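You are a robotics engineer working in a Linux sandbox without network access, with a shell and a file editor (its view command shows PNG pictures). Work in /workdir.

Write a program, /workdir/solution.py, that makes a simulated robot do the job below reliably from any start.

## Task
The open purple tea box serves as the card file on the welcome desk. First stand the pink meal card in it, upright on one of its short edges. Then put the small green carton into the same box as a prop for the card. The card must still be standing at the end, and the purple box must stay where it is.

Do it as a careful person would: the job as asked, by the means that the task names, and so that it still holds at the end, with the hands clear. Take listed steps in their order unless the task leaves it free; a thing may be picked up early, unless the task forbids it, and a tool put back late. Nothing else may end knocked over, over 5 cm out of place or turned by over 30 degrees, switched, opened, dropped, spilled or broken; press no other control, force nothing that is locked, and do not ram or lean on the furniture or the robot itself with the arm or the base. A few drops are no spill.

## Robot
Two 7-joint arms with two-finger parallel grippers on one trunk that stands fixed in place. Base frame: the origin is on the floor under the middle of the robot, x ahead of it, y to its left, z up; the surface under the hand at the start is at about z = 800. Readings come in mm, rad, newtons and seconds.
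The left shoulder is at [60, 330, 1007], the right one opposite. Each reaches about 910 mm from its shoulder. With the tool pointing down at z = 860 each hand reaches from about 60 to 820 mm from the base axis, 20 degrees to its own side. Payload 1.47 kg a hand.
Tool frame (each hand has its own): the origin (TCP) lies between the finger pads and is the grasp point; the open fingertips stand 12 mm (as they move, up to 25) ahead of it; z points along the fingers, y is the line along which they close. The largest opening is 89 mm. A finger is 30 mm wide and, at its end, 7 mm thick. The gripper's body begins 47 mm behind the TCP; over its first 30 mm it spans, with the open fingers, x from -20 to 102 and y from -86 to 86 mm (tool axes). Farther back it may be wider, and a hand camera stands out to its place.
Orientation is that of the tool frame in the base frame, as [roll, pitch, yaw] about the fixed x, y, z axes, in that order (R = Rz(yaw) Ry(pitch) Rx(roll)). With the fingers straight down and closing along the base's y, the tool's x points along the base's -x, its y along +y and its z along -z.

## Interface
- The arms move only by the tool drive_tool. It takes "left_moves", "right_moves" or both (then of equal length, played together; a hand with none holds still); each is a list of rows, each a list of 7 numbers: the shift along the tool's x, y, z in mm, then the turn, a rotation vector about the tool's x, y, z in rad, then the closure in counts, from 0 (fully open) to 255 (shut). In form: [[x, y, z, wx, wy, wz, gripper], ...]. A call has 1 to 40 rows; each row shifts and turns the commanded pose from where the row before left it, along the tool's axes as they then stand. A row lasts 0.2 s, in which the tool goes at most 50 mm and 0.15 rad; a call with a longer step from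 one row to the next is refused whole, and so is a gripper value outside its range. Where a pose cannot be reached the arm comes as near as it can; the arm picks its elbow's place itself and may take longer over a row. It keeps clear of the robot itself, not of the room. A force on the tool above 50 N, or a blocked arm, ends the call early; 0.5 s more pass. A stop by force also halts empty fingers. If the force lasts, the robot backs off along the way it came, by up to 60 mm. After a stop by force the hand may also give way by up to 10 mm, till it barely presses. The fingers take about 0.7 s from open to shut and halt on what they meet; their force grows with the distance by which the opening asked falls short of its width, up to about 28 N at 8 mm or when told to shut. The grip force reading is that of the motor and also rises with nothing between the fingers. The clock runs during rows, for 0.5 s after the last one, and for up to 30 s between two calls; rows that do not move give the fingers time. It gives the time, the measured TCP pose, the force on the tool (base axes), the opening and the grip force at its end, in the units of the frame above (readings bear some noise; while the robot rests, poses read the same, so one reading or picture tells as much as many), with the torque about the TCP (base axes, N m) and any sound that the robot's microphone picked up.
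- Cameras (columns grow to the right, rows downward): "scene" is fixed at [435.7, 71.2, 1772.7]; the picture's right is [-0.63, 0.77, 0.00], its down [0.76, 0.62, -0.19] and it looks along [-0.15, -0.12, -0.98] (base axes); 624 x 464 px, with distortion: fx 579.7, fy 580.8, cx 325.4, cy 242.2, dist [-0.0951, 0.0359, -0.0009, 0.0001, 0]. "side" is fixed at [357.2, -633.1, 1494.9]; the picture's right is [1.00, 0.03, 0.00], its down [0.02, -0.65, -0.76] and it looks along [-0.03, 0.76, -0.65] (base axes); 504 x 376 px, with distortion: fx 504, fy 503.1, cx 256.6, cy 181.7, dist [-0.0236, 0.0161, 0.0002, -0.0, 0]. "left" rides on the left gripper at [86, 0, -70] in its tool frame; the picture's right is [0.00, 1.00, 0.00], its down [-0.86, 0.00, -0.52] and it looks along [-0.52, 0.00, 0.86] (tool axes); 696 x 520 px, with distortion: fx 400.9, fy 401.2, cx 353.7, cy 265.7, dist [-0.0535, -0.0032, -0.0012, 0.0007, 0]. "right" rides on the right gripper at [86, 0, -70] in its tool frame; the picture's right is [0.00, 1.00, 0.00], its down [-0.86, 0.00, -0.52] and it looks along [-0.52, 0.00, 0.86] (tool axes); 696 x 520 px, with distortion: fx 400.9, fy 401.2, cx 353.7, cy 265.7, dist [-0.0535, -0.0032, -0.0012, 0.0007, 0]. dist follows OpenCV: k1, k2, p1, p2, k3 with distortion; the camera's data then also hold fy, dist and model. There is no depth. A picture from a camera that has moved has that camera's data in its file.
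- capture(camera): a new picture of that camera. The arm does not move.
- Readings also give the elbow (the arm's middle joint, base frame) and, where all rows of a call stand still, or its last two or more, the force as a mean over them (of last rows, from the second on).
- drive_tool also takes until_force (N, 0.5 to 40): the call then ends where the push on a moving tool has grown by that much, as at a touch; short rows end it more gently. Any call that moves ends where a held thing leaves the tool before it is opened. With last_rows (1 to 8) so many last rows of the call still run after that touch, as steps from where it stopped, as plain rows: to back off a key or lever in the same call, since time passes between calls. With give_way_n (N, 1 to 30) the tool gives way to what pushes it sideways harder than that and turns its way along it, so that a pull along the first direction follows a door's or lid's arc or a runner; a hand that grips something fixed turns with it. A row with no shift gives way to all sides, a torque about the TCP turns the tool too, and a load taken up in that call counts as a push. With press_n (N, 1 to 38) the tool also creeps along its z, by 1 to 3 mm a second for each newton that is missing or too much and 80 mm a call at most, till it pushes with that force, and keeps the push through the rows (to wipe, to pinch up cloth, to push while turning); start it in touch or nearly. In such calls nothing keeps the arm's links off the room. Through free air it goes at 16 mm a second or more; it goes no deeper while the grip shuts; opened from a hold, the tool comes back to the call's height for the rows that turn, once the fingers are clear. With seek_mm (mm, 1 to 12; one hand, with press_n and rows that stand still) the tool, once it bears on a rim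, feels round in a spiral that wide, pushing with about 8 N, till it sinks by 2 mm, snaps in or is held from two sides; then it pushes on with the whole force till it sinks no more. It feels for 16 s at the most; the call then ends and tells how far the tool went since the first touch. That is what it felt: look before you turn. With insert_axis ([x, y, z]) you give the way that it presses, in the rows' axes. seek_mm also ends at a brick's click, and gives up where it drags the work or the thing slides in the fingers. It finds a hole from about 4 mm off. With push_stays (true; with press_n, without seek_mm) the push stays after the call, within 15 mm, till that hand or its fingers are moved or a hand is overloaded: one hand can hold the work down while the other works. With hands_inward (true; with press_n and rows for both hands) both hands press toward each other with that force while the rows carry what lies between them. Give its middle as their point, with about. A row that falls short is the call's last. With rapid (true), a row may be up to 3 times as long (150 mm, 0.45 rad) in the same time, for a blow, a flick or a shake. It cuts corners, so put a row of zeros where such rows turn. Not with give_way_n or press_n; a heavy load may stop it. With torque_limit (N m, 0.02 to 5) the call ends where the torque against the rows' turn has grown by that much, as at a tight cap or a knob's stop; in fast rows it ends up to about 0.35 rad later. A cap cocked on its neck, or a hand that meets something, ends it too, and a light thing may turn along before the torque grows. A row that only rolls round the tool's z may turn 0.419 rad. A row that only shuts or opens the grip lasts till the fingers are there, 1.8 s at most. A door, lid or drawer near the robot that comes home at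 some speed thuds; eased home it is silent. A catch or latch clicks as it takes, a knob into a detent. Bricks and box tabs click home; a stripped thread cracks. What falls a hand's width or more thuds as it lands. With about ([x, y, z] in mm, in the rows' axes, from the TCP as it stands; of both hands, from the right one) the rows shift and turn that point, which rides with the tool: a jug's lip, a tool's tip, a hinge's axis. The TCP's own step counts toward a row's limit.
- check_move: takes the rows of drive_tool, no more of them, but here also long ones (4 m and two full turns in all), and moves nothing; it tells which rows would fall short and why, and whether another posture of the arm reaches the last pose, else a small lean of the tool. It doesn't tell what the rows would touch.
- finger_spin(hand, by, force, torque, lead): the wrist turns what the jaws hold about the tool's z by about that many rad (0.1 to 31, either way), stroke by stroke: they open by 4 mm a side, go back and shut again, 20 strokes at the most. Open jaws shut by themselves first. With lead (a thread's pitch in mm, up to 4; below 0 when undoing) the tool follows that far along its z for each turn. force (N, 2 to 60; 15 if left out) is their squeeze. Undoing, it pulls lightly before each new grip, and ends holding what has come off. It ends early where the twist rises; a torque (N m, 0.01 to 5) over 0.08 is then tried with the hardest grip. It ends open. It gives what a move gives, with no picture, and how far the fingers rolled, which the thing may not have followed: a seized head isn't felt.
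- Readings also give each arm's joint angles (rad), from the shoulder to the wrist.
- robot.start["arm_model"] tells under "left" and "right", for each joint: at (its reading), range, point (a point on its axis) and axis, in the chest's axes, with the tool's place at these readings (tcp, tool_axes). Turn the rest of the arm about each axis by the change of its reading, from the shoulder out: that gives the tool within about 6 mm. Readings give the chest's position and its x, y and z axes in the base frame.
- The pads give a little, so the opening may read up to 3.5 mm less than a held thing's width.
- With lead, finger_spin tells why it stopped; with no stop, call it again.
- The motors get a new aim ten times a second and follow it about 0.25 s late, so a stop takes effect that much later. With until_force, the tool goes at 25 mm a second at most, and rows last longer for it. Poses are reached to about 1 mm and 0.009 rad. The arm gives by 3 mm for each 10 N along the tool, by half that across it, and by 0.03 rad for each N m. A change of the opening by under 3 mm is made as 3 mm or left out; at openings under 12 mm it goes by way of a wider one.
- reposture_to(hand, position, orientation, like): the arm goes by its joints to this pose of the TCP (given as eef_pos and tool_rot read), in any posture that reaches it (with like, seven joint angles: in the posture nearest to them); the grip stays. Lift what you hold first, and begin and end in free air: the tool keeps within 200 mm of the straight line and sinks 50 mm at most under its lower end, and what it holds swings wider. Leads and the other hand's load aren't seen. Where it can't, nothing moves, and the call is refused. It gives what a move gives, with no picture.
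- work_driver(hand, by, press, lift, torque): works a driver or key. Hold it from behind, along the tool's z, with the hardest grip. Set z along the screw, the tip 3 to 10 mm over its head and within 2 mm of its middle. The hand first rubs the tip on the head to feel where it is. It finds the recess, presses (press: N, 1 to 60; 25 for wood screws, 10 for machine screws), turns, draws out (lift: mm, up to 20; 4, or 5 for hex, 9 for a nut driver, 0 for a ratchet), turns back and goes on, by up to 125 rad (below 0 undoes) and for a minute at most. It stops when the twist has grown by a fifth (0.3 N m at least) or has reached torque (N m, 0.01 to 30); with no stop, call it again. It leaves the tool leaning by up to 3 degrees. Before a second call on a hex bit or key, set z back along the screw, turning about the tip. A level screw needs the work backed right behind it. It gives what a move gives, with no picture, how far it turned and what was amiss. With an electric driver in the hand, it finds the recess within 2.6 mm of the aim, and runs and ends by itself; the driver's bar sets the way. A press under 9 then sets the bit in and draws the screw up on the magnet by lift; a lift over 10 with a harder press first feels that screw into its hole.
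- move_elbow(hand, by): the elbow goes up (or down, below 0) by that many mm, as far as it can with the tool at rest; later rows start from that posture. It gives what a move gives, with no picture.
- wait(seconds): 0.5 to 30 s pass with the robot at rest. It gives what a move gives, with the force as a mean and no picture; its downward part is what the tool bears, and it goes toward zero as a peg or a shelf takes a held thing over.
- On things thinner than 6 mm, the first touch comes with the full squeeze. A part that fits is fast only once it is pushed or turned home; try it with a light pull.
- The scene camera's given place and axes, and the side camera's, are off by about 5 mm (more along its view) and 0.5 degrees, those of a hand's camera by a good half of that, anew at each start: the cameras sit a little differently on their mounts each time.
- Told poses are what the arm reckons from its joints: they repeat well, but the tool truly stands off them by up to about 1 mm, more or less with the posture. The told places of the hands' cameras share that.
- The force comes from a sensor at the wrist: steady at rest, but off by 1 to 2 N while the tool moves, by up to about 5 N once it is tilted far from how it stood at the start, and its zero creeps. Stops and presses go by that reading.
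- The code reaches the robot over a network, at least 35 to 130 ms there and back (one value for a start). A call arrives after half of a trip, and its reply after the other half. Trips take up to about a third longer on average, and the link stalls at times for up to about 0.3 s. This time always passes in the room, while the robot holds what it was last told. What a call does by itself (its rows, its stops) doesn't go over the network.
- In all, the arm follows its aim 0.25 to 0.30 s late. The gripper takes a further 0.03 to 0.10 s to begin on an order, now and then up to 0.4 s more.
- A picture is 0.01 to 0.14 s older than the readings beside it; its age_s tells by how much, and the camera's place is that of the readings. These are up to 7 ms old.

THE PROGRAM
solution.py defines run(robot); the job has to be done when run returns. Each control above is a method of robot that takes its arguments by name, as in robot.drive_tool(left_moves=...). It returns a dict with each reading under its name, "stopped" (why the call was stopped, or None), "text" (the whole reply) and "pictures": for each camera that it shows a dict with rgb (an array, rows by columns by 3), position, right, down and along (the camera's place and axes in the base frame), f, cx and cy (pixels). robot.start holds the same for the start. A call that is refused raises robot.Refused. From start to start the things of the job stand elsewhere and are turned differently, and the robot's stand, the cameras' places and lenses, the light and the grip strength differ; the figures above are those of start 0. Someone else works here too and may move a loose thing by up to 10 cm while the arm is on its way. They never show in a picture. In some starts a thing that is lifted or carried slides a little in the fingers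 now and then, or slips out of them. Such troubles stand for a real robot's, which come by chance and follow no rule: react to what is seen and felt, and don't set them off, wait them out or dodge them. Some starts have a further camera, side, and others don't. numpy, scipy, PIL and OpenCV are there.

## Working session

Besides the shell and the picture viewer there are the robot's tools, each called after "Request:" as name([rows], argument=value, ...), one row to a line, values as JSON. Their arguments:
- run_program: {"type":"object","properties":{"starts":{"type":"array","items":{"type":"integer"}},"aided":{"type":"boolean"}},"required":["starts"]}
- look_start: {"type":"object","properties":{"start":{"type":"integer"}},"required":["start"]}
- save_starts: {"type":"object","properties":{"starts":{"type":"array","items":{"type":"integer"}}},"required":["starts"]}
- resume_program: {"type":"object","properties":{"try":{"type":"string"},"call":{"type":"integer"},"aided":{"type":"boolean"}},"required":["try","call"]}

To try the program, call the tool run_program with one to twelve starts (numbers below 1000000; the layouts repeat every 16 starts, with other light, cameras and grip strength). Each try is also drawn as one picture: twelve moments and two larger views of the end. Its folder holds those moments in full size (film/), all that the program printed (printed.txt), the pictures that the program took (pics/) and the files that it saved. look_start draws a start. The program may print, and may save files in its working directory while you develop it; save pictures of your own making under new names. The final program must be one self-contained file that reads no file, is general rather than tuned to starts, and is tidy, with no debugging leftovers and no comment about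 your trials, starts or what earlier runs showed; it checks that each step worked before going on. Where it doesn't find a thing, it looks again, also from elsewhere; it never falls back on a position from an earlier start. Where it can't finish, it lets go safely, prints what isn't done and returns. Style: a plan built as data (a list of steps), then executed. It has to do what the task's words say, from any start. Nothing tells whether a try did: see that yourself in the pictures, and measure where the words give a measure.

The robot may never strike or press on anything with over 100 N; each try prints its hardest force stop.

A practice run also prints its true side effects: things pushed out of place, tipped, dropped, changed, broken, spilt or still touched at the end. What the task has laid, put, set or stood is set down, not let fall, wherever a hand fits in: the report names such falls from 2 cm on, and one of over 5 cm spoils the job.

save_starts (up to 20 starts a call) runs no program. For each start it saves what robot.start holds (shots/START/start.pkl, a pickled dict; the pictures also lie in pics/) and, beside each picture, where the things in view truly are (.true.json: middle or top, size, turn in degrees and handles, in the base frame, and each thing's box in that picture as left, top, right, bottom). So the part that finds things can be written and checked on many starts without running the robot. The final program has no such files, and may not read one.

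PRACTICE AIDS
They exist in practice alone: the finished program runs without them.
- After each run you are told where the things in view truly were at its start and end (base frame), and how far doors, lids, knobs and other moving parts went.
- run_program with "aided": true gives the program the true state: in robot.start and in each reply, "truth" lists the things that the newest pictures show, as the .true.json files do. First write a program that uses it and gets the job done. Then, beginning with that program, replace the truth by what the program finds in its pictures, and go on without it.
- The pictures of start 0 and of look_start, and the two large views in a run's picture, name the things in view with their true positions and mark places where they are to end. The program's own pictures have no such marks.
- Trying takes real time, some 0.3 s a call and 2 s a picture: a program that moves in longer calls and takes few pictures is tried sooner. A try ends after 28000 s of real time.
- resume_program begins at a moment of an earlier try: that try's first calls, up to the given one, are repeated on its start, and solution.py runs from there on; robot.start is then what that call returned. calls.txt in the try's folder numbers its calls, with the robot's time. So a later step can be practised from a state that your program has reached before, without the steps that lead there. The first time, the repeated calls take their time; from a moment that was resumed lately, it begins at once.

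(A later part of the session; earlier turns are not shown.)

```bash
cd /workdir && cat src/b_vision.py
```

```text
# ---------------------------------------------------------------- seeing

def sample(image, pixels):
    """The image's values at these pixels, and zero outside it."""
    flat = np.float32(pixels).reshape(-1, 1, 2)
    parts = np.split(flat, range(30000, len(flat), 30000))
    values = np.concatenate([cv2.remap(image, part, None, cv2.INTER_LINEAR) for part in parts])
    return values.reshape(pixels.shape[:-1] + image.shape[2:])


def square(side):
    return np.ones((side, side), np.uint8)


class View:
    """A picture with its camera, and masks of the colours that matter in it."""

    def __init__(self, picture, error=np.eye(4)):
        axes = np.column_stack([picture[name] for name in ("right", "down", "along")])
        self.camera = pose(picture["position"], axes) @ error
        self.focal = np.array([picture["f"], picture.get("fy", picture["f"])])
        self.middle = np.array([picture["cx"], picture["cy"]])
        self.dist = np.array(picture.get("dist", np.zeros(5)), float)
        self.rgb = cv2.GaussianBlur(np.float32(picture["rgb"]), (0, 0), 0.7)
        self.smooth = cv2.GaussianBlur(np.log(self.rgb.mean(axis=-1) + 6), (0, 0), 2.5)
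        logs = np.log(cv2.GaussianBlur(self.rgb, (0, 0), 0.8) + 6)
        red, blue, light = logs[..., 0] - logs[..., 1], logs[..., 2] - logs[..., 1], logs.mean(axis=-1)
        pink = (red > 0.22) & (blue > -0.06) & (red + blue > 0.3) & (blue < 0.7 * red) & (light > 3.3)
        self.colours = {
            "pink": cv2.morphologyEx(np.uint8(pink), cv2.MORPH_OPEN, square(5)),
            "purple": np.uint8((red > 0.25) & (blue > 0.3) & (blue > 0.7 * red)),
            "green": np.uint8((red < -0.06) & (blue < -0.12) & (red + blue < -0.3) & (light > 2.6)),
            "wood": self.desk_colour(red + 1j * blue, light),
        }

    def desk_colour(self, tint, light):
        """A mask of what has the tint and lightness that prevail on the desk."""
        spots = self.project(lattice(np.arange(300, 700, 10), np.arange(-400, 400, 10), [DESK]))
        usual = sample(np.dstack([tint.real, tint.imag, light]), spots)
        usual = usual[(usual[:, 0] > 0.15) & (usual[:, 1] < -0.1)]
        if len(usual) < 30:
            return np.zeros(light.shape, np.uint8)
        red, blue, usual_light = np.median(usual, axis=0)
        ratio = tint / (red + 1j * blue)
        like = (ratio.real > 0.62) & (ratio.real < 1.6) & (np.abs(ratio.imag) < 0.18)
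        return cv2.medianBlur(np.uint8(like & (np.abs(light - usual_light + 0.1) < 0.7)), 5)

    def corrected(self, error):
        twin = copy.copy(self)
        twin.camera = self.camera @ error
        return twin

    def project(self, points, error=np.eye(4)):
        local = apply(inverse(self.camera @ error), points)
        x, y = np.moveaxis(local[..., :2] / np.maximum(local[..., 2:], 1e-3), -1, 0)
        k1, k2, p1, p2, k3 = self.dist
        r2 = np.minimum(x * x + y * y, 2.0)
        gain = 1 + r2 * (k1 + r2 * (k2 + r2 * k3))
        bent = np.stack([x * gain + 2 * p1 * x * y + p2 * (r2 + 2 * x * x),
                         y * gain + 2 * p2 * x * y + p1 * (r2 + 2 * y * y)], axis=-1)
        return np.clip(bent * self.focal + self.middle, -5000, 5000)

    def on_level(self, pixels, height):
        """Where the rays through these pixels meet a level plane."""
        bent = ((np.asarray(pixels, float) - self.middle) / self.focal).reshape(-1, 1, 2)
        straight = cv2.undistortPoints(bent, np.eye(3), self.dist).reshape(-1, 2)
        rays = np.c_[straight, np.ones(len(straight))] @ self.camera[:3, :3].T
        return self.camera[:3, 3] + rays * (height - self.camera[2, 3]) / np.minimum(rays[:, 2:], -1e-3)

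    def shows(self, colour, points):
        return sample(self.colours[colour], self.project(points)) > 0


def outline(thing, eye):
    """Points on the edges that bound a thing as seen from eye, and their edges' directions.

    The carton's ends bear white labels, so the edges of an end that is in view are left out.
    """
    half, found = np.array(thing.outline) / 2, []
    for along, a, b in ((0, 1, 2), (1, 0, 2), (2, 0, 1)):
        for side_a, side_b in itertools.product((-1, 1), repeat=2):
            sees_a, sees_b = side_a * eye[a] > half[a], side_b * eye[b] > half[b]
            if sees_a != sees_b and not (thing is CARTON and a == 0 and sees_a):
                for run in np.arange(4 - half[along], half[along] - 3.9, EDGE_STEP):
                    point = np.zeros(3)
                    point[[along, a, b]] = run, side_a * half[a], side_b * half[b]
                    found.append((point, np.eye(3)[along]))
    return np.array(found).transpose(1, 0, 2)


def rim():
    """Points on the box's rim, and its directions there."""
    sides = lattice(np.arange(-54, 55, EDGE_STEP), RIM_Y, [RIM_Z])
    ends = lattice(RIM_X, np.arange(-16, 21, EDGE_STEP), [RIM_Z])
    return np.r_[sides, ends], np.array([X] * len(sides) + [Y] * len(ends))


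def match_edges(view, thing, place, reach):
    """Looks across a thing's edges, up to reach pixels off, for where the picture has them.

    The box shows by its rim, a thin bright line; the others by where their colour ends.
    Gives the edge points that were found, their directions, and the normals and pixels in the picture.
    """
    points, directions = rim() if thing is BOX else outline(thing, apply(inverse(place), view.camera[:3, 3]))
    spots = view.project(apply(place, points))
    tangents = view.project(apply(place, points + directions)) - spots
    normals = tangents[:, ::-1] * (1, -1) / (np.linalg.norm(tangents, axis=1, keepdims=True) + 1e-9)
    normals *= np.sign(np.sum((spots - spots.mean(axis=0)) * normals, axis=1))[:, None]
    lines = spots[:, None] + np.arange(-reach - 5, reach + 5.1, 0.5)[:, None] * normals[:, None]

    def ahead(values, pixels):
        return np.roll(values, -int(2 * pixels), axis=1)
    rgb = sample(view.rgb, lines)
    inside = sample(np.ones_like(view.colours["wood"]), lines) > 0
    if thing is BOX:
        light = np.log(rgb.mean(axis=-1) + 6)
        strength = (light - np.maximum(ahead(light, 3.5), ahead(light, -3.5))) / 0.1
    else:
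        own = sample(view.colours[thing.colour], lines) > 0
        change = np.linalg.norm(ahead(rgb, 1) - ahead(rgb, -1), axis=-1)
        strength = change / 8 * ((ahead(own, -3) | ahead(own, -5)) & ~ahead(own, 4))
    strength = strength * (ahead(inside, 4) & ahead(inside, -4))
    rows, best = np.arange(len(lines)), 10 + np.argmax(strength[:, 10:-10], axis=1)
    before, peak, after = (strength[rows, best + step] for step in (-1, 0, 1))
    part = np.clip((after - before) / np.maximum(4 * peak - 2 * before - 2 * after, 1e-6), -0.5, 0.5)
    pixels = lines[rows, best] + 0.5 * part[:, None] * normals
    found = (peak > 1) & (peak >= before) & (peak >= after)
    return points[found], directions[found], normals[found], pixels[found]


class Fit(NamedTuple):
    place: np.ndarray
    camera_error: np.ndarray
    support: np.ndarray  # mm of well-matched edge, by view and by the thing's axis that it runs along

    @property
    def sound(self):
        """Every view backs the fit, and edges of two directions pin it down."""
        return self.support.sum(axis=1).min() >= 60 and np.sort(self.support.sum(axis=0))[1] >= 9


def fit(views, thing, place, freedom=None, camera_freedom=np.zeros(6), reaches=(14, 8, 5, 3)):
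    """Fits a thing's pose to its edges and, where that is left free, the views' common camera error.

    A freedom holds the expected errors of a pose along and about its own axes.
    Without one the thing may slide and turn on the desk.
    """
    up = np.abs(place[2, :3]).round()
    spread = np.r_[np.r_[10 * (1 - up), 0.15 * up] if freedom is None else freedom, camera_freedom]
    free = spread > 0

    def unpack(guess):
        twelve = np.zeros(12)
        twelve[free] = guess * spread[free]
        return place @ nudge(twelve[:6]), nudge(twelve[6:])

    def misses(guess):
        trial, error = unpack(guess)
        return [np.sum((view.project(apply(trial, points), error) - pixels) * normals, axis=1)
                for view, (points, _, normals, pixels) in zip(views, matches)]

    def costs(guess):
        miss = np.concatenate(misses(guess)) / slack
        return np.r_[0.5 * slack * np.sign(miss) * np.sqrt(np.log1p(miss ** 2)), guess]

    guess = np.zeros(free.sum())
    for reach in reaches:
        trial, error = unpack(guess)
        matches = [match_edges(view.corrected(error), thing, trial, reach) for view in views]
        slack = max(reach / 4, 0.7 if thing is CARD else 2.0)
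        guess = least_squares(costs, guess, max_nfev=20).x
    support = [EDGE_STEP * match[1][np.abs(miss) < 1 + 0.7 * slack].sum(axis=0)
               for match, miss in zip(matches, misses(guess))]
    return Fit(*unpack(guess), np.array(support))


def best_fit(fits):
    """The pose of the best backed of some fits, or None if none is sound."""
    sound = [one for one in fits if one.sound]
    return max(sound, key=lambda one: one.support.sum()).place if sound else None


def patch(view, thing):
    """The hull of the largest patch of a thing's colour over the desk, or None."""
    own = view.colours[thing.colour]
    gap = int(10 * view.focal[0] / (view.camera[2, 3] - DESK)) | 1
    count, labels = cv2.connectedComponents(cv2.morphologyEx(own, cv2.MORPH_CLOSE, square(gap)))
    areas = np.bincount(labels[own > 0], minlength=count)
    for label in np.argsort(-areas)[:4]:
        if areas[label] > 40:
            hull = cv2.convexHull(cv2.findNonZero(np.uint8(labels == label))).reshape(-1, 2)
            spots = view.on_level(hull, DESK + thing.size[2] / 2)[:, :2]
            x, y = spots.mean(axis=0)
            if 200 < x < 800 and abs(y) < 600 and max(cv2.minAreaRect(np.float32(spots))[1]) > 45:
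                return np.float32(hull)
    return None


def whereabouts(view, thing):
    """Roughly where a thing is, by its colour alone, or None."""
    hull = patch(view, thing)
    if hull is None:
        return None
    return view.on_level(cv2.minAreaRect(hull)[0], DESK + thing.size[2] / 2)[0]


def likeness(view, hull, thing, place):
    """How well a thing at this place would cover a patch: their overlap over their union."""
    points = corners(thing.outline)
    if thing is BOX:
        facing = apply(inverse(place), view.camera[:3, 3])[:2] / points[:, :2]
        points = points[(facing >= min(1, facing.max())).any(axis=1)]
    shape = cv2.convexHull(np.float32(view.project(apply(place, points))))
    common = cv2.intersectConvexConvex(shape, hull)[0]
    return common / (cv2.contourArea(shape) + cv2.contourArea(hull) - common + 1e-6)


def find_resting(views, thing):
    """The pose of a thing that rests on the desk, found with no first guess, or None."""
    hulls = [patch(view, thing) for view in views]
    if any(hull is None for hull in hulls):
        return None
    middle = np.mean([whereabouts(view, thing) for view in views], axis=0)
    faces = [np.eye(4)] + [turn(X, np.pi / 2), turn(Y, np.pi / 2)] * (thing is CARTON)
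    guesses = []
    for face, yaw in itertools.product(faces, np.arange(6) * np.pi / 6):
        def resting(change):
            height = DESK + np.abs(face[2, :3]) @ thing.size / 2
            return level((*middle[:2] + 20 * change[:2], height), yaw + 0.3 * change[2]) @ face

        def unlikeness(change):
            return -np.mean([likeness(view, hull, thing, resting(change)) for view, hull in zip(views, hulls)])
        best = minimize(unlikeness, np.zeros(3), method="Nelder-Mead",
                        options={"initial_simplex": np.eye(4, 3), "xatol": 0.03, "fatol": 0.003})
        guesses.append((best.fun, resting(best.x)))
    place = min(guesses, key=lambda guess: guess[0])[1]
    starts = lattice((0,), (0, -6, 6), (0, -0.15, 0.15, -0.3, 0.3)) if thing is BOX else [(0, 0, 0)]
    return best_fit(fit(views, thing, place @ level((x, y, 0), swing)) for x, y, swing in starts)


def right_way_round(view, box):
    """Of the two box poses that share a rim, the one whose leaning wall shows from straight above."""
    other = box @ shift(sum(RIM_X), sum(RIM_Y)) @ turn(Z, np.pi)
    strip = lattice(np.arange(-40, 41, 4), RIM_Y[0] - np.arange(1.5, 6), [RIM_Z])
    return max((box, other), key=lambda place: view.shows("purple", apply(place, strip)).mean())


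def find_desk_edge(view):
    """The desk's front edge as a pose, x pointing across the desk, from a view toward the robot; or None."""
    xs, ys = np.arange(150, 450, 0.5), view.camera[1, 3] + np.arange(-200, 201, 4)
    grid = lattice(xs, ys, [DESK]).reshape(len(xs), len(ys), 3)
    pixels = view.project(grid)
    wood, rgb = sample(view.colours["wood"], pixels) > 0, sample(view.rgb, pixels)
    found = []
    for column, y in enumerate(ys):
        runs = np.flatnonzero(np.convolve(wood[:, column], np.ones(30), "valid") == 30)
        if len(runs) and runs[0] > 12 and rgb[runs[0] - 12, column].any():
            near = np.arange(runs[0] - 8, runs[0] + 7)
            change = np.linalg.norm(rgb[near + 1, column] - rgb[near - 1, column], axis=-1)
            if change.max() > 10:
                found.append((y, xs[near[np.argmax(change)]]))
    if len(found) < 20:
        return None
    y, x = np.array(found).T
    lines = [(slope, offset) for slope in np.arange(-0.1, 0.101, 0.01) for offset in np.unique((x - slope * y).round())]
    agree = max((np.abs(x - slope * y - offset) < 2 for slope, offset in lines), key=np.sum)
    if agree.sum() < 20:
        return None
    slope, offset = np.polyfit(y[agree], x[agree], 1)
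    return level((offset, 0, DESK), -np.arctan(slope))


def swivel(angle, forward=0.0, down=0.0):
    """How a held thing has slipped between the pads, in the tool's frame."""
    pads = shift(z=15)
    return shift(forward, 0, down) @ pads @ turn(Y, angle) @ inverse(pads)


def card_slip(view, tool):
    """How the held card has swivelled, or None if it is not there.

    Its own hand's camera sees it edge on, as a thin line that ends at the corner of its foot.
    """
    magenta = view.rgb @ np.float32((1, -2, 1))
    around_corner = lattice([CARD.size[1] / 2], np.arange(-4.5, 4.6, 0.5), CARD_REACH + np.arange(-19.5, 20))
    scores = {}
    for angle in np.arange(-25, 25, 0.25) * DEGREE:
        values = sample(magenta, view.project(apply(tool @ swivel(angle), around_corner))).reshape(-1, 40)
        line = values[4:-4] - (values[:-8] + values[8:]) / 2
        scores[angle] = (line[:, :20].mean(axis=1) - line[:, 20:].mean(axis=1)).max()
    angle = max(scores, key=scores.get)
    return swivel(angle) if scores[angle] > 6 else None


class Skin:
    """The look of the held carton's top and near end, by which it is followed between the fingers."""

    def __init__(self, view, tool, length, height):
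        top, end = fingertip(0) - CARTON_DEPTH + 1, 15 - 1.5
        across = np.arange(-7, 7.1, 1)
        self.faces = [lattice(np.arange(end - 3, end - length + 10, -1), across, [top]),
                      lattice([end], across, np.arange(top + 3, top + height - 6, 1))]
        self.looks = self.read(view, tool, np.eye(4))

    def read(self, view, tool, slip):
        looks = [sample(view.smooth, view.project(apply(tool @ slip, face))) for face in self.faces]
        return [(look - look.mean()) / (np.linalg.norm(look - look.mean()) + 1e-6) for look in looks]

    def slip(self, view, tool):
        """How the carton has slipped since it was gripped, or None if it is not there."""
        def unlikeness(change):
            looks = self.read(view, tool, swivel(change[0] * DEGREE, *change[1:]))
            return -np.mean([now @ before for now, before in zip(looks, self.looks)])
        guess = np.zeros(3)
        if unlikeness(guess) > -0.8:
            guess = min(lattice(np.arange(-20, 21, 2), np.arange(-6, 7, 3), np.arange(-2, 11, 2)), key=unlikeness)
        best = minimize(unlikeness, guess, method="Nelder-Mead",
                        options={"initial_simplex": guess + np.eye(4, 3), "xatol": 0.1, "fatol": 0.002})
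        return swivel(best.x[0] * DEGREE, *best.x[1:]) if best.fun < -0.6 else None
```

```bash
cd /workdir && cat src/c_hand.py src/d_plan.py
```

```text
# ---------------------------------------------------------------- moving

def fingertip(opening):
    """How far the fingertips stand ahead of the TCP."""
    return 25.4 - 13 * (max(opening - 20, 0) / 69) ** 2


def hand_points(opening):
    """Points on the fingers, their knuckles, the palm and the camera, in the tool's frame."""
    def pair(half):
        return -half, half
    tip = fingertip(opening)
    return np.r_[lattice((-15, 0, 15), pair(opening / 2 + 7), [tip]),
                 lattice((-15, 0, 15), pair(opening / 2 + 14), (tip - 10, tip - 25)),
                 lattice((-15, 0, 15), pair(opening / 2 + 28), [-28]),
                 lattice((-20, 0, 20), np.linspace(*pair(opening / 2 + 42), 9), [-47]),
                 lattice(pair(42), (-35, 0, 35), [-70]),
                 lattice((70, 86, 102), (-18, 0, 18), (-47, -80))]


class Link:
    """Calls the robot and keeps its newest readings."""

    def __init__(self, robot):
        self.robot, self.readings = robot, robot.start

    def call(self, control, **arguments):
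        try:
            reply = getattr(self.robot, control)(**arguments)
        except self.robot.Refused as refusal:
            raise Trouble(f"{control} was refused: {refusal}") from None
        if "left_eef_pos" in reply:
            self.readings = reply
        return reply


class Hand:
    """One arm with its gripper and camera."""

    def __init__(self, link, name):
        self.link, self.name = link, name
        self.side = 1 if name == "left" else -1
        start = link.robot.start
        model = start["arm_model"][name]
        chest = pose(start["chest position"], np.array(start["chest axes"]).T)
        self.model_joints, self.joint_range = np.array(model["at"]), np.array(model["range"])
        self.joint_axes = np.array(model["axis"]) @ chest[:3, :3].T
        self.joint_axes /= np.linalg.norm(self.joint_axes, axis=1, keepdims=True)
        self.joint_points = apply(chest, model["point"])
        self.model_tool = chest @ pose(model["tcp"], np.array(model["tool_axes"]).T)
        self.asked_opening = MAX_OPENING
        self.camera_error = np.eye(4)
        self.load = None

    def reading(self, name):
        return np.array(self.link.readings[f"{self.name}_{name}"], float)

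    @property
    def pose(self):
        return pose(self.reading("eef_pos"), Rotation.from_euler("xyz", self.reading("tool_rot")).as_matrix())

    @property
    def width(self):
        return float(self.reading("width"))

    @property
    def clear_height(self):
        """The height of the TCP at which the hand and its load pass over everything on the desk."""
        return DESK + (205 if self.load is None else 226)

    def distance(self, point):
        """How far a point lies from the shoulder, seen from above."""
        return np.linalg.norm((point - self.joint_points[1])[:2])

    def forward(self, joints):
        """The tool's pose and each joint's point and axis at these joint angles."""
        turns = Rotation.from_rotvec(self.joint_axes * (joints - self.model_joints)[:, None]).as_matrix()
        chain, points, axes = np.eye(4), [], []
        for point, axis, rotation in zip(self.joint_points, self.joint_axes, turns):
            points.append(chain[:3, :3] @ point + chain[:3, 3])
            axes.append(chain[:3, :3] @ axis)
            chain = chain @ pose(point - rotation @ point, rotation)
        return chain @ self.model_tool, np.array(points), np.array(axes)

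    def rehearse(self, path, joints=None):
        """Follows a path in thought, by the least joint motion, as the arm does.

        Gives the last joint angles and the ease of the path in rad: the least room to a
        joint's limit, lowered where the elbow sinks under the shoulder or a pose is missed.
        """
        joints = self.reading("joint angles") if joints is None else joints
        ease = []
        for goal in path:
            for _ in range(12):
                tool, points, axes = self.forward(joints)
                miss = np.r_[(goal[:3, 3] - tool[:3, 3]) / 300, rotation_between(tool, goal)]
                if np.linalg.norm(miss) < 3e-3:
                    break
                jacobian = np.vstack([np.cross(axes, tool[:3, 3] - points).T / 300, axes.T])
                change = jacobian.T @ np.linalg.solve(jacobian @ jacobian.T + 1e-3 * np.eye(6), miss)
                joints = joints + change * min(1, 0.3 / np.abs(change).max())
            else:
                return joints, -9.0
            room = np.minimum(joints - self.joint_range[:, 0], self.joint_range[:, 1] - joints).min()
            ease.append(min(room, (points[3, 2] - points[1, 2] - 40) / 200))
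        return joints, min(ease[min(2, len(ease) - 1):])

    def route(self, goal, start=None, joints=None, step=40.0):
        """The path to a goal, turning the way round that suits the joints, with its end joints and ease."""
        start = self.pose if start is None else start
        ways = (False, True) if apart(start, goal)[1] > 1.2 else (False,)
        paths = [between(start, goal, step, 0.13, long_way) for long_way in ways]
        options = [(path, *self.rehearse(path, joints)) for path in paths]
        return max(options, key=lambda option: min(option[2], 0.3))

    def ease(self, *goals):
        """The least ease on the way through these poses."""
        start, joints, least = self.pose, None, np.inf
        for goal in goals:
            _, joints, ease = self.route(goal, start, joints)
            start, least = goal, min(least, ease)
            if least < 0:
                break
        return least

    def rows(self, path):
        closure = 255 * (1 - self.asked_opening / MAX_OPENING)
        steps = [inverse(a) @ b for a, b in zip([self.pose, *path], path)]
        return [[*map(float, step[:3, 3]), *map(float, rotation_between(np.eye(4), step)),
                 float(np.clip(closure, 0, 255))] for step in steps]

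    def reaches(self, path):
        """Asks the robot whether it can follow a path without meeting itself."""
        thinned = path[::-int(np.ceil(len(path) / 40))][::-1]
        reply = self.link.call("check_move", **{f"{self.name}_moves": self.rows(thinned)})
        return "fall short" not in reply["text"]

    def drive(self, path, **options):
        """Plays a path; gives the reason why it was stopped, or None."""
        rows = self.rows(path)
        for first in range(0, len(rows), 40):
            reply = self.link.call("drive_tool", **{f"{self.name}_moves": rows[first:first + 40]}, **options)
            if reply["stopped"]:
                return reply["stopped"]
        return None

    def move(self, goal, step=40.0, exact=False):
        """Moves through free air and makes sure that the hand arrives."""
        path, _, ease = self.route(goal, step=step)
        if ease < 0 or not self.reaches(path):
            raise Trouble(f"the {self.name} hand cannot get to {goal[:3, 3].round()}")
        stopped = self.drive(path)
        distance, angle = apart(self.pose, goal)
        if stopped or distance > 8 or angle > 0.06:
            raise Trouble(f"the {self.name} hand did not arrive: {stopped or 'it fell short'}")
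        for _ in range(2 if exact else 0):
            distance, angle = apart(self.pose, goal)
            if distance + 100 * angle > 1.0:
                self.drive([goal])

    def feel(self, goal, force, step=3.0):
        """Moves gently toward a goal; tells whether something was touched on the way."""
        stopped = self.drive(between(self.pose, goal, step, 0.02), until_force=force)
        if stopped and "as much as was asked" not in stopped:
            raise Trouble(f"the {self.name} hand was stopped: {stopped}")
        return bool(stopped)

    def grip(self, opening):
        self.asked_opening = opening
        self.drive([self.pose] * 2)

    def rise(self, height=None, step=25.0):
        goal = raised(self.pose, height or self.clear_height)
        if apart(self.pose, goal)[0] > 4:
            self.move(goal, step)

    def travel(self, goal, exact=False):
        """Goes to a pose by way of the clear height."""
        self.rise()
        if goal[2, 3] < self.clear_height - 4:
            self.move(raised(goal, self.clear_height))
        self.move(goal, exact=exact)


# ---------------------------------------------------------------- choosing

class Room:
    """The free room over the desk: what some view sees through, less the things that count as solid."""

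    CELL = 6.0
    CORNER = np.array([180.0, -480.0, DESK + 3])
    SHAPE = (112, 161, 40)

    def __init__(self, views, edge, places, solids):
        cells = self.CORNER + self.CELL * np.indices(self.SHAPE).reshape(3, -1).T
        blocked = np.ones(len(cells), bool)
        for view in views:
            explained = view.colours["wood"].copy()
            for thing, place in places.items():
                shape = view.project(apply(place, corners(np.add(thing.size, 14))))
                cv2.fillConvexPoly(explained, cv2.convexHull(np.int32(shape)), 1)
            eye, doubtful = view.camera[:3, 3], cells[blocked]
            on_desk = eye + (doubtful - eye) * (eye[2] - DESK) / np.maximum(eye[2] - doubtful[:, 2:], 1)
            past_edge = (apply(inverse(edge), on_desk)[:, 0] < 10) & (doubtful[:, 2] < eye[2] - 60)
            blocked[blocked] = ~past_edge & (sample(explained, view.project(doubtful)) == 0)
        blocked &= apply(inverse(edge), cells)[:, 0] > 10
        blocked = ndimage.binary_opening(blocked.reshape(self.SHAPE), np.ones((2, 2, 1)))
        self.gaps = self.CELL * ndimage.distance_transform_edt(~blocked)
        for thing in set(solids) & set(places):
            outside = np.abs(apply(inverse(places[thing]), cells)) - np.array(thing.size) / 2
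            distance = np.linalg.norm(np.maximum(outside, 0), axis=1) + np.minimum(outside.max(axis=1), 0)
            self.gaps = np.minimum(self.gaps, distance.reshape(self.SHAPE))

    def gap(self, points):
        """The room that is left around some points: the least over the last but one axis."""
        cells = np.moveaxis((points - self.CORNER) / self.CELL, -1, 0)
        return ndimage.map_coordinates(self.gaps, cells, order=1, mode="nearest").min(axis=-1)


def crowding(gap):
    """A cost that sets in where a gap falls under 24 mm."""
    return (np.maximum(24 - gap, 0) / 5) ** 2


class Slide(NamedTuple):
    """The fingertips press on the card and take it along."""
    hand: Hand
    opening: float
    start: np.ndarray  # the tool's pose
    way: np.ndarray
    swing: float
    cost: float

    @property
    def end(self):
        """The tool's last pose. It goes a little farther than the card, which lags."""
        return pose(self.start[:3, 3] + 1.05 * self.way) @ turn(Z, 1.12 * self.swing) @ pose(axes=self.start[:3, :3])


class SlidePlanner:
    """Finds the slides that bring the card to the desk's edge, turned for one hand to take it."""

    FACE = lattice(np.linspace(-63.5, 63.5, 9), np.linspace(-38, 38, 5), [2])

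    def __init__(self, room, edge, hands, taker):
        self.room, self.edge, self.hands, self.taker = room, edge, hands, taker
        self.stages = apply(edge, lattice((75, 100, 130), taker.side * np.arange(10, 230, 35), [1]))
        self.ledges = apply(edge, lattice([LEDGE], taker.side * np.arange(60, 170, 25), [1]))
        self.points = {opening: hand_points(opening) for opening in (25.0, MAX_OPENING)}
        self.known = {}

    def swing(self, card):
        """The turn that the card still lacks."""
        return wrap(heading(self.edge) + self.taker.side * PICK_ANGLE - heading(card), np.pi)

    def ready(self, card):
        inside, along, _ = apply(inverse(self.edge), card[:3, 3])
        return abs(self.swing(card)) < PICK_ANGLE_SLACK and inside < LEDGE + 4 and 45 < self.taker.side * along < 175

    def slide(self, hand, card, yaw, goal, swing):
        """A slide with its cost. Turning takes the open fingers, set along the card; shifting takes narrow ones."""
        opening, offset = (MAX_OPENING, 0) if swing else (25.0, 13)
        start = pointing_down(card[:3, 3] + offset * self.edge[:3, 0] + (1 + fingertip(opening)) * Z, yaw)
        way, parts = goal - card[:3, 3], np.linspace(0, 1, 9)[:, None]

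        def swept(points):
            flat = (points[:, :2] - card[:2, 3]) @ (1, 1j) * np.exp(1j * swing * parts)
            return np.dstack([flat.real, flat.imag, points[:, 2] + 0 * parts]) + card[:3, 3] * (1, 1, 0) + \
                parts[..., None] * way
        body = swept(apply(start, self.points[opening]))
        on_desk = apply(inverse(self.edge), body[:, :6])[..., 0].min(axis=1) + 22
        gaps = np.min([self.room.gap(body), self.room.gap(swept(apply(card, self.FACE))) + 10, on_desk], axis=0)
        cost = 1 + (hand is not self.taker) + np.linalg.norm(way) / 150 + crowding(gaps).max() + crowding(gaps).mean()
        return Slide(hand, opening, start, way, swing, cost)

    def slides(self, card, goal, last):
        """The ways of taking the card to a goal: by a shift alone, or by a turn, which needs some shift to work."""
        swing, length = self.swing(card), np.linalg.norm(goal - card[:3, 3])
        for hand in self.hands:
            if max(hand.distance(card[:3, 3]), hand.distance(goal)) > 640:
                continue
            if length > 3:
                for yaw in hand.side * np.arange(0, 181, 45) * DEGREE:
                    yield self.slide(hand, card, yaw, goal, 0.0)
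            if not last and abs(swing) > PICK_ANGLE_SLACK / 2:
                for turned, half_turns in itertools.product((swing, swing - np.sign(swing) * np.pi), range(-3, 3)):
                    yaw = heading(card) + (half_turns + 0.5) * np.pi
                    natural = all(-0.3 < hand.side * angle < 3.3 for angle in (yaw, yaw + 1.12 * turned))
                    if natural and abs(turned) < 2.0 and length > 45 * abs(turned):
                        yield self.slide(hand, card, yaw, goal, turned)

    def options(self, card, allowed=3):
        """First slides with the cost of the whole way to the edge, the cheapest first."""
        key = (allowed, *card[:2, 3].round(), round(self.swing(card), 2))
            options = []
            if abs(self.swing(card)) < PICK_ANGLE_SLACK - 1 * DEGREE:
                for goal in self.ledges:
                    lifting = self.room.gap(apply(level(goal + 45 * self.edge[:3, 0], heading(card)), self.FACE))
                    options += [(one.cost + crowding(lifting + 10), one) for one in self.slides(card, goal, True)]
            if allowed > 1 and min([cost for cost, _ in options], default=np.inf) > 3:
                for goal in self.stages:
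                    for one in self.slides(card, goal, False):
                        rest = self.options(level(goal, heading(card) + one.swing), allowed - 1)
                        options += [(one.cost + cost, one) for cost, _ in rest[:1]]
            self.known[key] = sorted(options, key=lambda option: option[0])


def card_seat(slot, lean, yaw):
    """The tool's pose as it stands the card in the box. The slot is the box's pose with x toward the card's end."""
    foot = slot @ shift(CARD_ALONG, lean * CARD_ASIDE, FLOOR) @ turn(X, -lean * CARD_LEAN)
    return foot @ pointing_down((0, 0, CARD_REACH), yaw)


def card_entry(slot, lean, yaw):
    """The tool's pose with the card's foot over the middle of the box's mouth."""
    return slot @ shift(-10, -lean * CARD_ASIDE, BRIM - FLOOR + 24) @ inverse(slot) @ card_seat(slot, lean, yaw)


def carton_seat(slot, along, aside, height):
    """The tool's pose as it stands the carton in the box; it holds the end that is away from the card."""
    return slot @ pointing_down((along, aside, FLOOR + height - CARTON_DEPTH + fingertip(0)), 0)


def comfort(hand, room, opening, *poses):
    """How well a hand would get through some poses, by its joints and by the room around it at the last."""
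    gap = room.gap(apply(poses[-1], hand_points(opening)))
    return 30 * min(hand.ease(*poses), 0.25) - crowding(gap) / 3
```

```bash
cd /workdir && cat src/e_job.py src/f_run.py src/z_debug.py
```

```text
# ---------------------------------------------------------------- the job

class Job:
    """What is known of the desk, and the skills that the plan calls on."""

    def __init__(self, robot):
        self.link = Link(robot)
        self.hands = self.left, self.right = Hand(self.link, "left"), Hand(self.link, "right")
        self.fixed_cameras = [name for name in ("scene", "side") if name in robot.start["pictures"]]
        self.places = {}
        self.edge = None
        self.overview, self.recent = [], []
        self.taker = None
        self.skin = None
        self.carton_height = CARTON.size[2]

    # ------------------------------------------------------------ looking

    def look(self, hand):
        reply = self.link.call("capture", camera=hand.name)
        self.recent = self.recent[-2:] + [View(reply["pictures"][hand.name], hand.camera_error)]
        return self.recent[-1]

    def look_wide(self):
        return [View(self.link.call("capture", camera=name)["pictures"][name]) for name in self.fixed_cameras]

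    def park(self, hand):
        goal = pointing_down((330, 360 * hand.side, DESK + 320), 50 * DEGREE * hand.side)
        if apart(hand.pose, goal)[0] > 20:
            hand.travel(goal)

    def use(self, hand):
        """Gives a hand the desk to itself."""
        self.park(self.right if hand is self.left else self.left)
        return hand

    def hand_for(self, spot):
        """The hand that is at work, if it easily reaches a spot, else the nearer one."""
        return min(self.hands, key=lambda hand: max(hand.distance(spot), 560) + abs(hand.pose[1, 3]) / 100)

    def look_down(self, hand, spot, yaws, height=DESK + 225, asides=(0, 70, -70, 130, -130)):
        """Looks at a spot from above, at the first of the yaws that the arm manages, from as near as it can."""
        self.use(hand).rise()
        offsets = sorted(itertools.product((15, -10, 70, 130), asides), key=lambda o: np.hypot(o[0] - 15, o[1]))
        for (back, aside), yaw in itertools.product(offsets, yaws):
            goal = level((*spot[:2], height), yaw) @ pointing_down((-back, aside, 0), 0)
            if hand.ease(raised(goal, hand.clear_height), goal) > 0.1:
                hand.travel(goal)
                return self.look(hand)
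        raise Trouble(f"the {hand.name} hand cannot look at {spot[:2].round()}")

    @staticmethod
    def yaws(hand, change):
        """The yaws that suit a hand, first those that differ by about change from its present one."""
        present = heading(hand.pose) + np.pi
        choices = hand.side * np.arange(0, 181, 30) * DEGREE
        return sorted(choices, key=lambda yaw: abs(abs(wrap(yaw - present)) - change))

    def search(self, thing):
        """Roughly where a thing is: by the fixed cameras, then with the arms out of their way, then by the hands."""
        def views():
            yield from self.look_wide()
            for hand in self.hands:
                self.park(hand)
            yield from self.look_wide()
            for hand in self.hands:
                for x, y in ((380, 300), (380, 60), (600, 60), (600, 300)):
                    yield self.look_down(hand, np.array([x, y * hand.side, DESK]), self.yaws(hand, 0), DESK + 280)
        for view in views():
            spot = whereabouts(view, thing)
            if spot is not None:
                return spot
        raise Trouble(f"the {thing.name} is nowhere to be seen")

    def aim(self, thing, hand=None, change=0.0):
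        """Brings a hand's camera over a thing; gives the hand, the view and roughly where the thing is."""
        spot = self.places[thing][:3, 3] if thing in self.places else self.search(thing)
        for _ in range(4):
            looker = hand or self.hand_for(spot)
            view = self.look_down(looker, spot, self.yaws(looker, change))
            seen = whereabouts(view, thing)
            if seen is not None and np.linalg.norm((seen - spot)[:2]) < 45:
                return looker, view, seen
            spot = self.search(thing) if seen is None else seen
        raise Trouble(f"the {thing.name} does not come into view")

    def locate(self, thing):
        """Measures a thing that rests on the desk, from two sides."""
        for change in (0, 50 * DEGREE, 50 * DEGREE):
            hand, first, spot = self.aim(thing, change=change)
            second = self.look_down(hand, spot, self.yaws(hand, 90 * DEGREE)[:3])
            place = find_resting([first, second], thing)
            if place is not None:
                self.places[thing] = place
                return place
        self.places.pop(thing, None)
        raise Trouble(f"the {thing.name} cannot be made out")

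    def confirm(self, thing, view, slack=6.0):
        """Measures a thing afresh in a close view, and objects if it is no longer where it was."""
        found = fit([view], thing, self.places[thing], reaches=(12, 7, 4))
        distance, angle = apart(found.place, self.places[thing])
        if not found.sound or distance > slack or angle > slack * DEGREE:
            raise Trouble(f"the {thing.name} is not where it was")
        return found.place

    def room(self, solids, views=None):
        return Room(self.recent + (views or self.overview), self.edge, self.places, solids)

    # ------------------------------------------------------------ getting ready

    def clear_view(self):
        for hand in self.hands:
            self.park(hand)
        self.overview = self.look_wide()

    def calibrate(self, hand):
        """Finds how a hand's camera sits on its mount, from the card as seen from three sides."""
        hand.camera_error = np.eye(4)
        _, _, spot = self.aim(CARD, hand)
        views = []
        for yaw, height in ((10, 210), (95, 160), (180, 185)):
            yaws = hand.side * (yaw + np.array([0, -20, 20, -40])) * DEGREE
            views.append(self.look_down(hand, spot, yaws, DESK + height))
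        place = find_resting(views[-1:], CARD)
        if place is None:
            raise Trouble("the card cannot be made out")
        found = fit(views, CARD, place, camera_freedom=(3, 3, 3, 0.006, 0.006, 0.006), reaches=(25, 14, 8, 5, 3))
        if not found.sound or found.support.sum(axis=1).min() < 200:
            raise Trouble("the views of the card do not agree")
        hand.camera_error, self.places[CARD], self.recent = found.camera_error, found.place, []

    def find_edge(self):
        for y in (100, 220, 0):
            view = self.look_down(self.left, np.array([290, y, DESK]), np.array([180, 160]) * DEGREE, DESK + 205)
            self.edge = find_desk_edge(view)
            if self.edge is not None:
                return
        raise Trouble("the desk's edge cannot be made out")

    def find_box(self):
        box = self.locate(BOX)
        hand = self.hand_for(box[:3, 3])
        along = sorted(heading(box) + np.array([0, np.pi]), key=lambda yaw: abs(wrap(yaw - heading(hand.pose) - np.pi)))
        view = self.look_down(hand, box[:3, 3], along, asides=(0,))
        self.places[BOX] = right_way_round(view, self.confirm(BOX, view))

    def find_carton(self):
        self.locate(CARTON)

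    # ------------------------------------------------------------ the card

    def best_seat(self, hand, room):
        """The end of the box, the lean and the hand's yaw that suit both the card and, after it, the carton."""
        options = []
        for end in (0, np.pi):
            slot = self.places[BOX] @ turn(Z, end)
            prop = carton_seat(slot, -40, 0, CARTON.size[2])
            later = max(comfort(other, room, 29, raised(prop, DESK + 226), prop) for other in self.hands)
            for lean, yaw in itertools.product((1, -1), (0, np.pi)):
                now = comfort(hand, room, 20, card_entry(slot, lean, yaw), card_seat(slot, lean, yaw))
                options.append((now + later, end, lean, yaw))
        return max(options)

    def slide_card_to_edge(self):
        if any(hand.load is CARD for hand in self.hands):
            return
        for _ in range(8):
            card = self.locate(CARD)
            room = self.room((BOX, CARTON), self.look_wide())
            planners = [SlidePlanner(room, self.edge, self.hands, hand) for hand in self.hands]
            if self.taker is None:
                box_room = self.room(())
                self.taker = max(planners, key=lambda planner: self.best_seat(planner.taker, box_room)[0]
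                                 - min([cost for cost, _ in planner.options(card)], default=99)).taker
            planner = planners[self.hands.index(self.taker)]
            if planner.ready(card):
                return
            for cost, slide in planner.options(card):
                if slide.hand.ease(raised(slide.start, slide.hand.clear_height), slide.start, slide.end) > 0.1:
                    self.slide_card(slide)
                    break
            else:
                raise Trouble("there is no way to slide the card to the edge")
        raise Trouble("the card does not follow the fingers")

    def slide_card(self, slide):
        hand = self.use(slide.hand)
        hand.asked_opening = slide.opening
        hand.travel(raised(slide.start, DESK + 112))
        self.confirm(CARD, self.look(hand))
        hand.move(shift(z=14) @ slide.start, step=20, exact=True)
        if not hand.feel(shift(z=-10) @ slide.start, 3, step=4) or hand.pose[2, 3] > slide.start[2, 3] + 6:
            raise Trouble("the fingers did not come down on the card")
        force = 6 if slide.swing else 8
        hand.drive([hand.pose] * 3, press_n=force)
        end = slide.end
        end[2, 3] = hand.pose[2, 3]
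        hand.drive(between(hand.pose, end, 5, 0.05), press_n=force)
        hand.drive(between(hand.pose, shift(z=30) @ hand.pose, 10, 0.1))
        card = self.places[CARD]
        self.places[CARD] = level(card[:3, 3] + slide.way, heading(card) + slide.swing)

    def card_grip(self, hand):
        """The tool's pose that holds the jutting end of the card, its far edge still on the desk, and the way in."""
        card = self.places[CARD]
        if card[:3, 0] @ self.edge[:3, 0] < 0:
            card = card @ turn(Z, np.pi)
        tool = pose((-CARD_REACH, 0, 0), np.column_stack([hand.side * Y, hand.side * Z, X]))
        return card @ shift(CARD.size[0] / 2) @ turn(Y, PICK_SLOPE) @ tool, card[:3, 0]

    def pick_up_card(self):
        hand = self.use(self.taker)
        if hand.load is CARD:
            return
        grip, inward = self.card_grip(hand)
        hand.asked_opening = 36
        hand.travel(pointing_down((*self.places[CARD][:2, 3], DESK + 170), hand.side * PICK_ANGLE))
        hand.move(shift(*(-40 * inward + 60 * Z)) @ grip)
        try:
            self.confirm(CARD, self.look(hand))
            hand.move(shift(*(-40 * inward - 17 * Z)) @ grip, step=25, exact=True)
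            if hand.feel(shift(z=-17) @ grip, 4, step=6):
                raise Trouble("the fingers met something on their way round the card")
            hand.asked_opening = 16
            hand.drive(between(hand.pose, shift(z=-2) @ grip, 4, 0.02))
            hand.grip(0)
            if not 1 < hand.width < 4:
                raise Trouble("the fingers did not get hold of the card")
            hand.load = CARD
            hand.move(shift(*(45 * self.edge[:3, 0] + 45 * Z)) @ grip, step=12)
        finally:
            self.leave_ledge(hand, grip, inward)

    def leave_ledge(self, hand, grip, inward):
        """Takes the hand, with or without the card, from the desk's edge and points it down again."""
        self.check_load(hand)
        if hand.load is None and hand.pose[2, 3] < grip[2, 3] + 20:
            hand.asked_opening = 36
            hand.move(shift(z=-17) @ pose(hand.pose[:3, 3] * (1, 1, 0) + grip[2, 3] * Z, hand.pose[:3, :3]), step=5)
            hand.move(shift(*(-40 * inward - 17 * Z)) @ grip, step=10)
        hand.rise(DESK + 170)
        hand.move(pointing_down(grip[:3, 3] * (1, 1, 0) + 130 * inward + (DESK + 255) * Z, hand.side * PICK_ANGLE))

    def check_load(self, hand):
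        """Notes it if the fingers have lost what they held."""
        if hand.load is not None and hand.width < hand.load.outline[1 if hand.load is CARTON else 2] * 1.0 + (1 if hand.load is CARTON else -1):
            self.places.pop(hand.load, None)
            hand.load = None

    def stand_card(self):
        hand = self.use(self.taker)
        if hand.load is not CARD:
            raise Trouble("the card is not in the hand")
        _, end, lean, yaw = self.best_seat(hand, self.room(()))
        hand.travel(card_entry(self.places[BOX] @ turn(Z, end), lean, yaw), exact=True)
        view = self.look(hand)
        self.follow_box(view)
        slip = card_slip(view, hand.pose)
        if slip is None:
            raise Trouble("the card does not show in the hand")
        slot = self.places[BOX] @ turn(Z, end)
        hand.move(card_entry(slot, lean, yaw) @ inverse(slip), exact=True)
        self.set_card_down(hand, card_seat(slot, lean, yaw), slip)

    def follow_box(self, view):
        """Takes the box's place from a close view; if it has been moved, finds it anew and objects."""
        try:
            self.places[BOX] = self.confirm(BOX, view)
        except Trouble:
            self.find_box()
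            raise

    def set_card_down(self, hand, seat, slip):
        """Lowers the card onto the box's floor, lets go and draws the fingers off it."""
        tool = seat @ inverse(slip)
        touched = hand.feel(shift(z=12) @ tool, 2) or hand.feel(shift(z=-6) @ tool, 2, step=1.5)
        if not touched or hand.pose[2, 3] > tool[2, 3] + 30:
            raise Trouble("the card did not come down on the box's floor")
        hand.grip(20)
        hand.load = None
        self.places[CARD] = seat @ pose((0, 0, CARD_REACH - CARD.size[0] / 2), np.column_stack([Z, X, Y]))
        hand.move(hand.pose @ shift(z=-50), step=10)

    def measure_card_in_box(self):
        """Measures the card in the box from two sides; gives its foot and its upward direction in the box's frame."""
        box = self.places[BOX]
        hand = self.hand_for(box[:3, 3])
        hand.asked_opening = MAX_OPENING
        slanted = heading(box) + np.array([60, 120, -60, -120, 90, -90, 35, 145, -35, -145]) * DEGREE
        views = []
        for _ in range(2):
            present = heading(hand.pose) + np.pi
            yaws = sorted((yaw for yaw in slanted if not views or abs(wrap(yaw - present)) > 0.7),
                          key=lambda yaw: abs(wrap(yaw - present)))
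            views.append(self.look_down(hand, box[:3, 3] , yaws, DESK + 240))
        freedom = (3, 6, 6, 0.08, 0.1, 0.03)
        card = best_fit([fit(views, CARD, self.places[CARD], freedom, reaches=(20, 12, 6, 3))]) \
            if CARD in self.places else None
        if card is None:
            card = best_fit(fit(views, CARD, guess, freedom, reaches=(25, 14, 7, 3)) for guess in standing_cards(box))
        if card is None:
            self.places.pop(CARD, None)
            raise Trouble("the card does not stand in the box")
        self.places[CARD] = card
        return card_in_box(box, card)

    def check_card(self):
        foot, up = self.measure_card_in_box()
        if up[2] < np.cos(13 * DEGREE) or abs(foot[0]) < 13 or foot[1] * np.sign(up[1]) < 9:
            raise Trouble(f"the card leaves no room for the carton")

    # ------------------------------------------------------------ the carton

    def prop_seat(self):
        """The tool's pose that stands the carton against the card's foot."""
        foot, up = card_in_box(self.places[BOX], self.places[CARD])
        end, lean = np.sign(foot[0]), np.sign(up[1])
        along = np.clip(abs(foot[0]) - CARD.size[1] / 2 - 21, 17.5 - END_WALL, 22 - END_WALL)
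        aside = np.clip(foot[1] - lean * (CARTON.size[1] / 2 + 2.5), -3.5, 3.5)
        return carton_seat(self.places[BOX] @ turn(Z, np.pi * (end < 0)), along, end * aside, self.carton_height)

    def pick_up_carton(self):
        if any(hand.load is CARTON for hand in self.hands):
            return
        carton = self.locate(CARTON)
        if abs(carton[2, 1]) > 0.5:
            raise Trouble("the carton lies flat")
        self.carton_height = np.abs(carton[2, :3]) @ CARTON.size
        length = CARTON.size[0] + CARTON.size[2] - self.carton_height

        def grip_on(place, end):
            across = np.arctan2(place[1, 1], place[0, 1])
            top = level((*place[:2, 3], DESK + self.carton_height), across + np.pi / 2 + end)
            return top @ pointing_down((15 - length / 2, 0, fingertip(0) - CARTON_DEPTH), 0)

        def merit(option):
            hand, grip = option[0], grip_on(carton, option[1])
            above = raised(grip, DESK + 226)
            onward = 30 * min(hand.ease(above, raised(seat, DESK + 226), seat), 0.3)
            return comfort(hand, room, 40, above, grip) + onward - hand.distance(grip[:3, 3]) / 500
        room, seat = self.room((BOX, CARD)), self.prop_seat()
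        hand, end = max(itertools.product(self.hands, (0, np.pi)), key=merit)
        self.use(hand).asked_opening = 40
        hand.travel(shift(z=50) @ grip_on(carton, end))
        self.places[CARTON] = self.confirm(CARTON, self.look(hand))
        grip = grip_on(self.places[CARTON], end)
        hand.move(shift(z=24) @ grip, step=15, exact=True)
        if hand.feel(grip, 2, step=4):
            raise Trouble("the fingers met something on their way round the carton")
        for opening in (27, 24, 21):
            hand.grip(opening)
        if hand.width < 22:
            hand.grip(40)
            raise Trouble("the fingers did not get hold of the carton")
        hand.load = CARTON
        self.skin = Skin(self.look(hand), hand.pose, length, self.carton_height)
        hand.rise(step=15)

    def put_carton_in(self):
        hand = next((hand for hand in self.hands if hand.load is CARTON), None)
        if hand is None:
            raise Trouble("the carton is not in the hand")
        self.use(hand).travel(raised(self.prop_seat(), hand.clear_height), exact=True)
        for bottom in (BRIM - FLOOR + 16, BRIM - FLOOR + 8):
            view = self.look(hand)
            self.follow_box(view)
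            slip = self.skin.slip(view, hand.pose)
            if slip is None:
                raise Trouble("the carton does not show in the hand")
            tool = self.prop_seat() @ inverse(slip)
            hand.move(shift(z=bottom) @ tool, step=12, exact=True)
        tips = apply(tool, hand_points(24))[:, 2].min()
        short = max(self.places[BOX][2, 3] + BRIM - TIP_DEPTH - tips, -3)
        if hand.feel(shift(z=short) @ tool, 2, step=4) and hand.pose[2, 3] > tool[2, 3] + 16:
            raise Trouble("the carton met something on its way into the box")
        hand.grip(29)
        hand.load = None
        self.places[CARTON] = self.prop_seat() @ pointing_down((0, 0, 0), 0)
        hand.move(shift(z=50) @ hand.pose, step=8)

    def check_result(self):
        foot, up = self.measure_card_in_box()

    def finish(self):
        for hand in self.hands:
            hand.asked_opening = MAX_OPENING
            self.park(hand)

    def recover(self):
        for hand in self.hands:
            self.check_load(hand)
            hand.rise()


def card_in_box(box, card):
    """A standing card's foot and its upward direction, in the box's frame."""
    local = inverse(box) @ card
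    up = local[:3, 0] * np.sign(local[2, 0])
    return local[:3, 3] - up * CARD.size[0] / 2, up


def standing_cards(box):
    """Poses in which a card may stand in the box, leaning on a long wall."""
    for along, aside, lean in lattice((-18, 0, 18), (-24, -12, 0, 10, 19), (1, -1)):
        slope = np.arctan2(SIDE_WALL - 1 - aside, BRIM - FLOOR)
        yield box @ shift(along, lean * aside, FLOOR) @ turn(X, -lean * slope) @ \
            pose((0, 0, CARD.size[0] / 2), np.column_stack([Z, X, Y]))


# ---------------------------------------------------------------- the plan

class Step(NamedTuple):
    name: str
    action: Callable
    back_to: str = ""  # the step to go on from after a trouble; the same one if left empty


PLAN = [
    Step("clear the view", Job.clear_view),
    Step("calibrate the right camera", lambda job: job.calibrate(job.right)),
    Step("find the carton", Job.find_carton),
    Step("calibrate the left camera", lambda job: job.calibrate(job.left)),
    Step("find the desk's edge", Job.find_edge),
    Step("find the box", Job.find_box),
    Step("slide the card to the edge", Job.slide_card_to_edge),
    Step("pick up the card", Job.pick_up_card, "slide the card to the edge"),
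    Step("stand the card in the box", Job.stand_card, "slide the card to the edge"),
    Step("check the card", Job.check_card),
    Step("pick up the carton", Job.pick_up_carton),
    Step("put the carton in the box", Job.put_carton_in, "pick up the carton"),
    Step("check the result", Job.check_result),
    Step("take the hands away", Job.finish),
]
TRIES = 3


def run(robot):
    job = Job(robot)
    names = [step.name for step in PLAN]
    index, troubles = 0, []
    while index < len(PLAN):
        step = PLAN[index]
        try:
            step.action(job)
            index += 1
        except Trouble as trouble:
            print(f"{step.name}: {trouble}")
            troubles.append(step.name)
            if troubles.count(step.name) >= TRIES:
                print("Not done:", "; ".join(names[index:]))
                return
            try:
                job.recover()
            except Trouble as trouble:
                print(f"recovering: {trouble}")
            index = names.index(step.back_to or step.name)
    print("The card stands in the box, and the carton props it.")


# ---- development only
import time as _t
np.set_printoptions(precision=1,suppress=True,linewidth=200)
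_LOG=[]
def _log(*a): _LOG.append(' '.join(str(x) for x in a)); open('debug.txt','w').write('\n'.join(_LOG)+'\n')
def _p(m):
    return 'None' if m is None else f"{m[:3,3].round(1)} {Rotation.from_matrix(m[:3,:3]).as_euler('xyz',degrees=True).round(1)}"
_N={'card':'meal card','box':'tea box','carton':'stock cube box'}
_S={'n':0,'truth':{}}
_call=Link.call
def _c(self,control,**k):
    _S['n']+=1; r=_call(self,control,**k)
    for t in r.get('truth') or []:
        if 'centre' in t: _S['truth'][t['name']]=t
    if control=='drive_tool':
        h='left' if 'left_moves' in k else 'right'
        _log('   ',_S['n'],h[0],len(k[h+'_moves']),{a:b for a,b in k.items() if 'moves' not in a} or '','t',r['clock'],r[h+'_eef_pos'],'w',r[h+'_width'],'F',r[h+'_ft_force'],'el',round(r[h+'_elbow'][2]),(r['stopped'] or '')[:110])
    elif control=='check_move':
        if 'fall short' in r['text']: _log('   ',_S['n'],'check',r['text'][:300])
    else: _log('   ',_S['n'],control,k)
    return r
Link.call=_c
def _tr(n):
    t=_S['truth'].get(_N[n]); return '' if t is None else f"TRUE {t['centre']} {t.get('yaw')} tilt {t.get('tilt')}"
def _wrap(cls,name,show):
    f=getattr(cls,name) if cls else globals()[name]
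    def g(*a,**k):
        t=_t.time(); r=f(*a,**k); _log(' ',name,show(r,*a),f'({_t.time()-t:.1f}s)'); return r
    setattr(cls,name,g) if cls else globals().__setitem__(name,g)
_wrap(Job,'locate',lambda r,s,th,*a:f'{th.name} {_p(r)} {_tr(th.name)}')
_wrap(Job,'confirm',lambda r,s,th,*a:f'{th.name} {_p(r)} {_tr(th.name)}')
_wrap(Job,'best_seat',lambda r,s,h,*a:f'{h.name} {np.round(r,1)}')
_wrap(Job,'measure_card_in_box',lambda r,s:f"{r[0]} lean {np.degrees(np.arcsin(r[1][:2]))} {_p(s.places[CARD])} {_tr('card')} box {_tr('box')} carton {_tr('carton')}")
_wrap(Job,'slide_card',lambda r,s,sl:f'{sl.hand.name} {sl.opening} {_p(sl.start)} way {sl.way} swing {sl.swing/DEGREE:.0f} cost {sl.cost:.1f}')
_wrap(None,'card_slip',lambda r,*a:f"{_p(r)} {_tr('card')}")
_wrap(Skin,'slip',lambda r,*a:f"{_p(r)} {_tr('carton')}")
_wrap(None,'find_desk_edge',lambda r,*a:_p(r))
_fit=fit
def fit(views,thing,*a,**k):
    r=_fit(views,thing,*a,**k)
    if len(views)==1 or not r.sound and thing is not BOX: _log('      fit',thing.name,_p(r.place),r.support.tolist(),r.sound)
    return r
def _step(s):
    def act(job):
        _log('STEP',s.name,'call',_S['n'],f'real {_t.time()-_T0:.0f}')
        try: s.action(job)
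        except Trouble as e: _log('TROUBLE',e); raise
    return s._replace(action=act)
_T0=_t.time()
PLAN=[_step(s) for s in PLAN]
```

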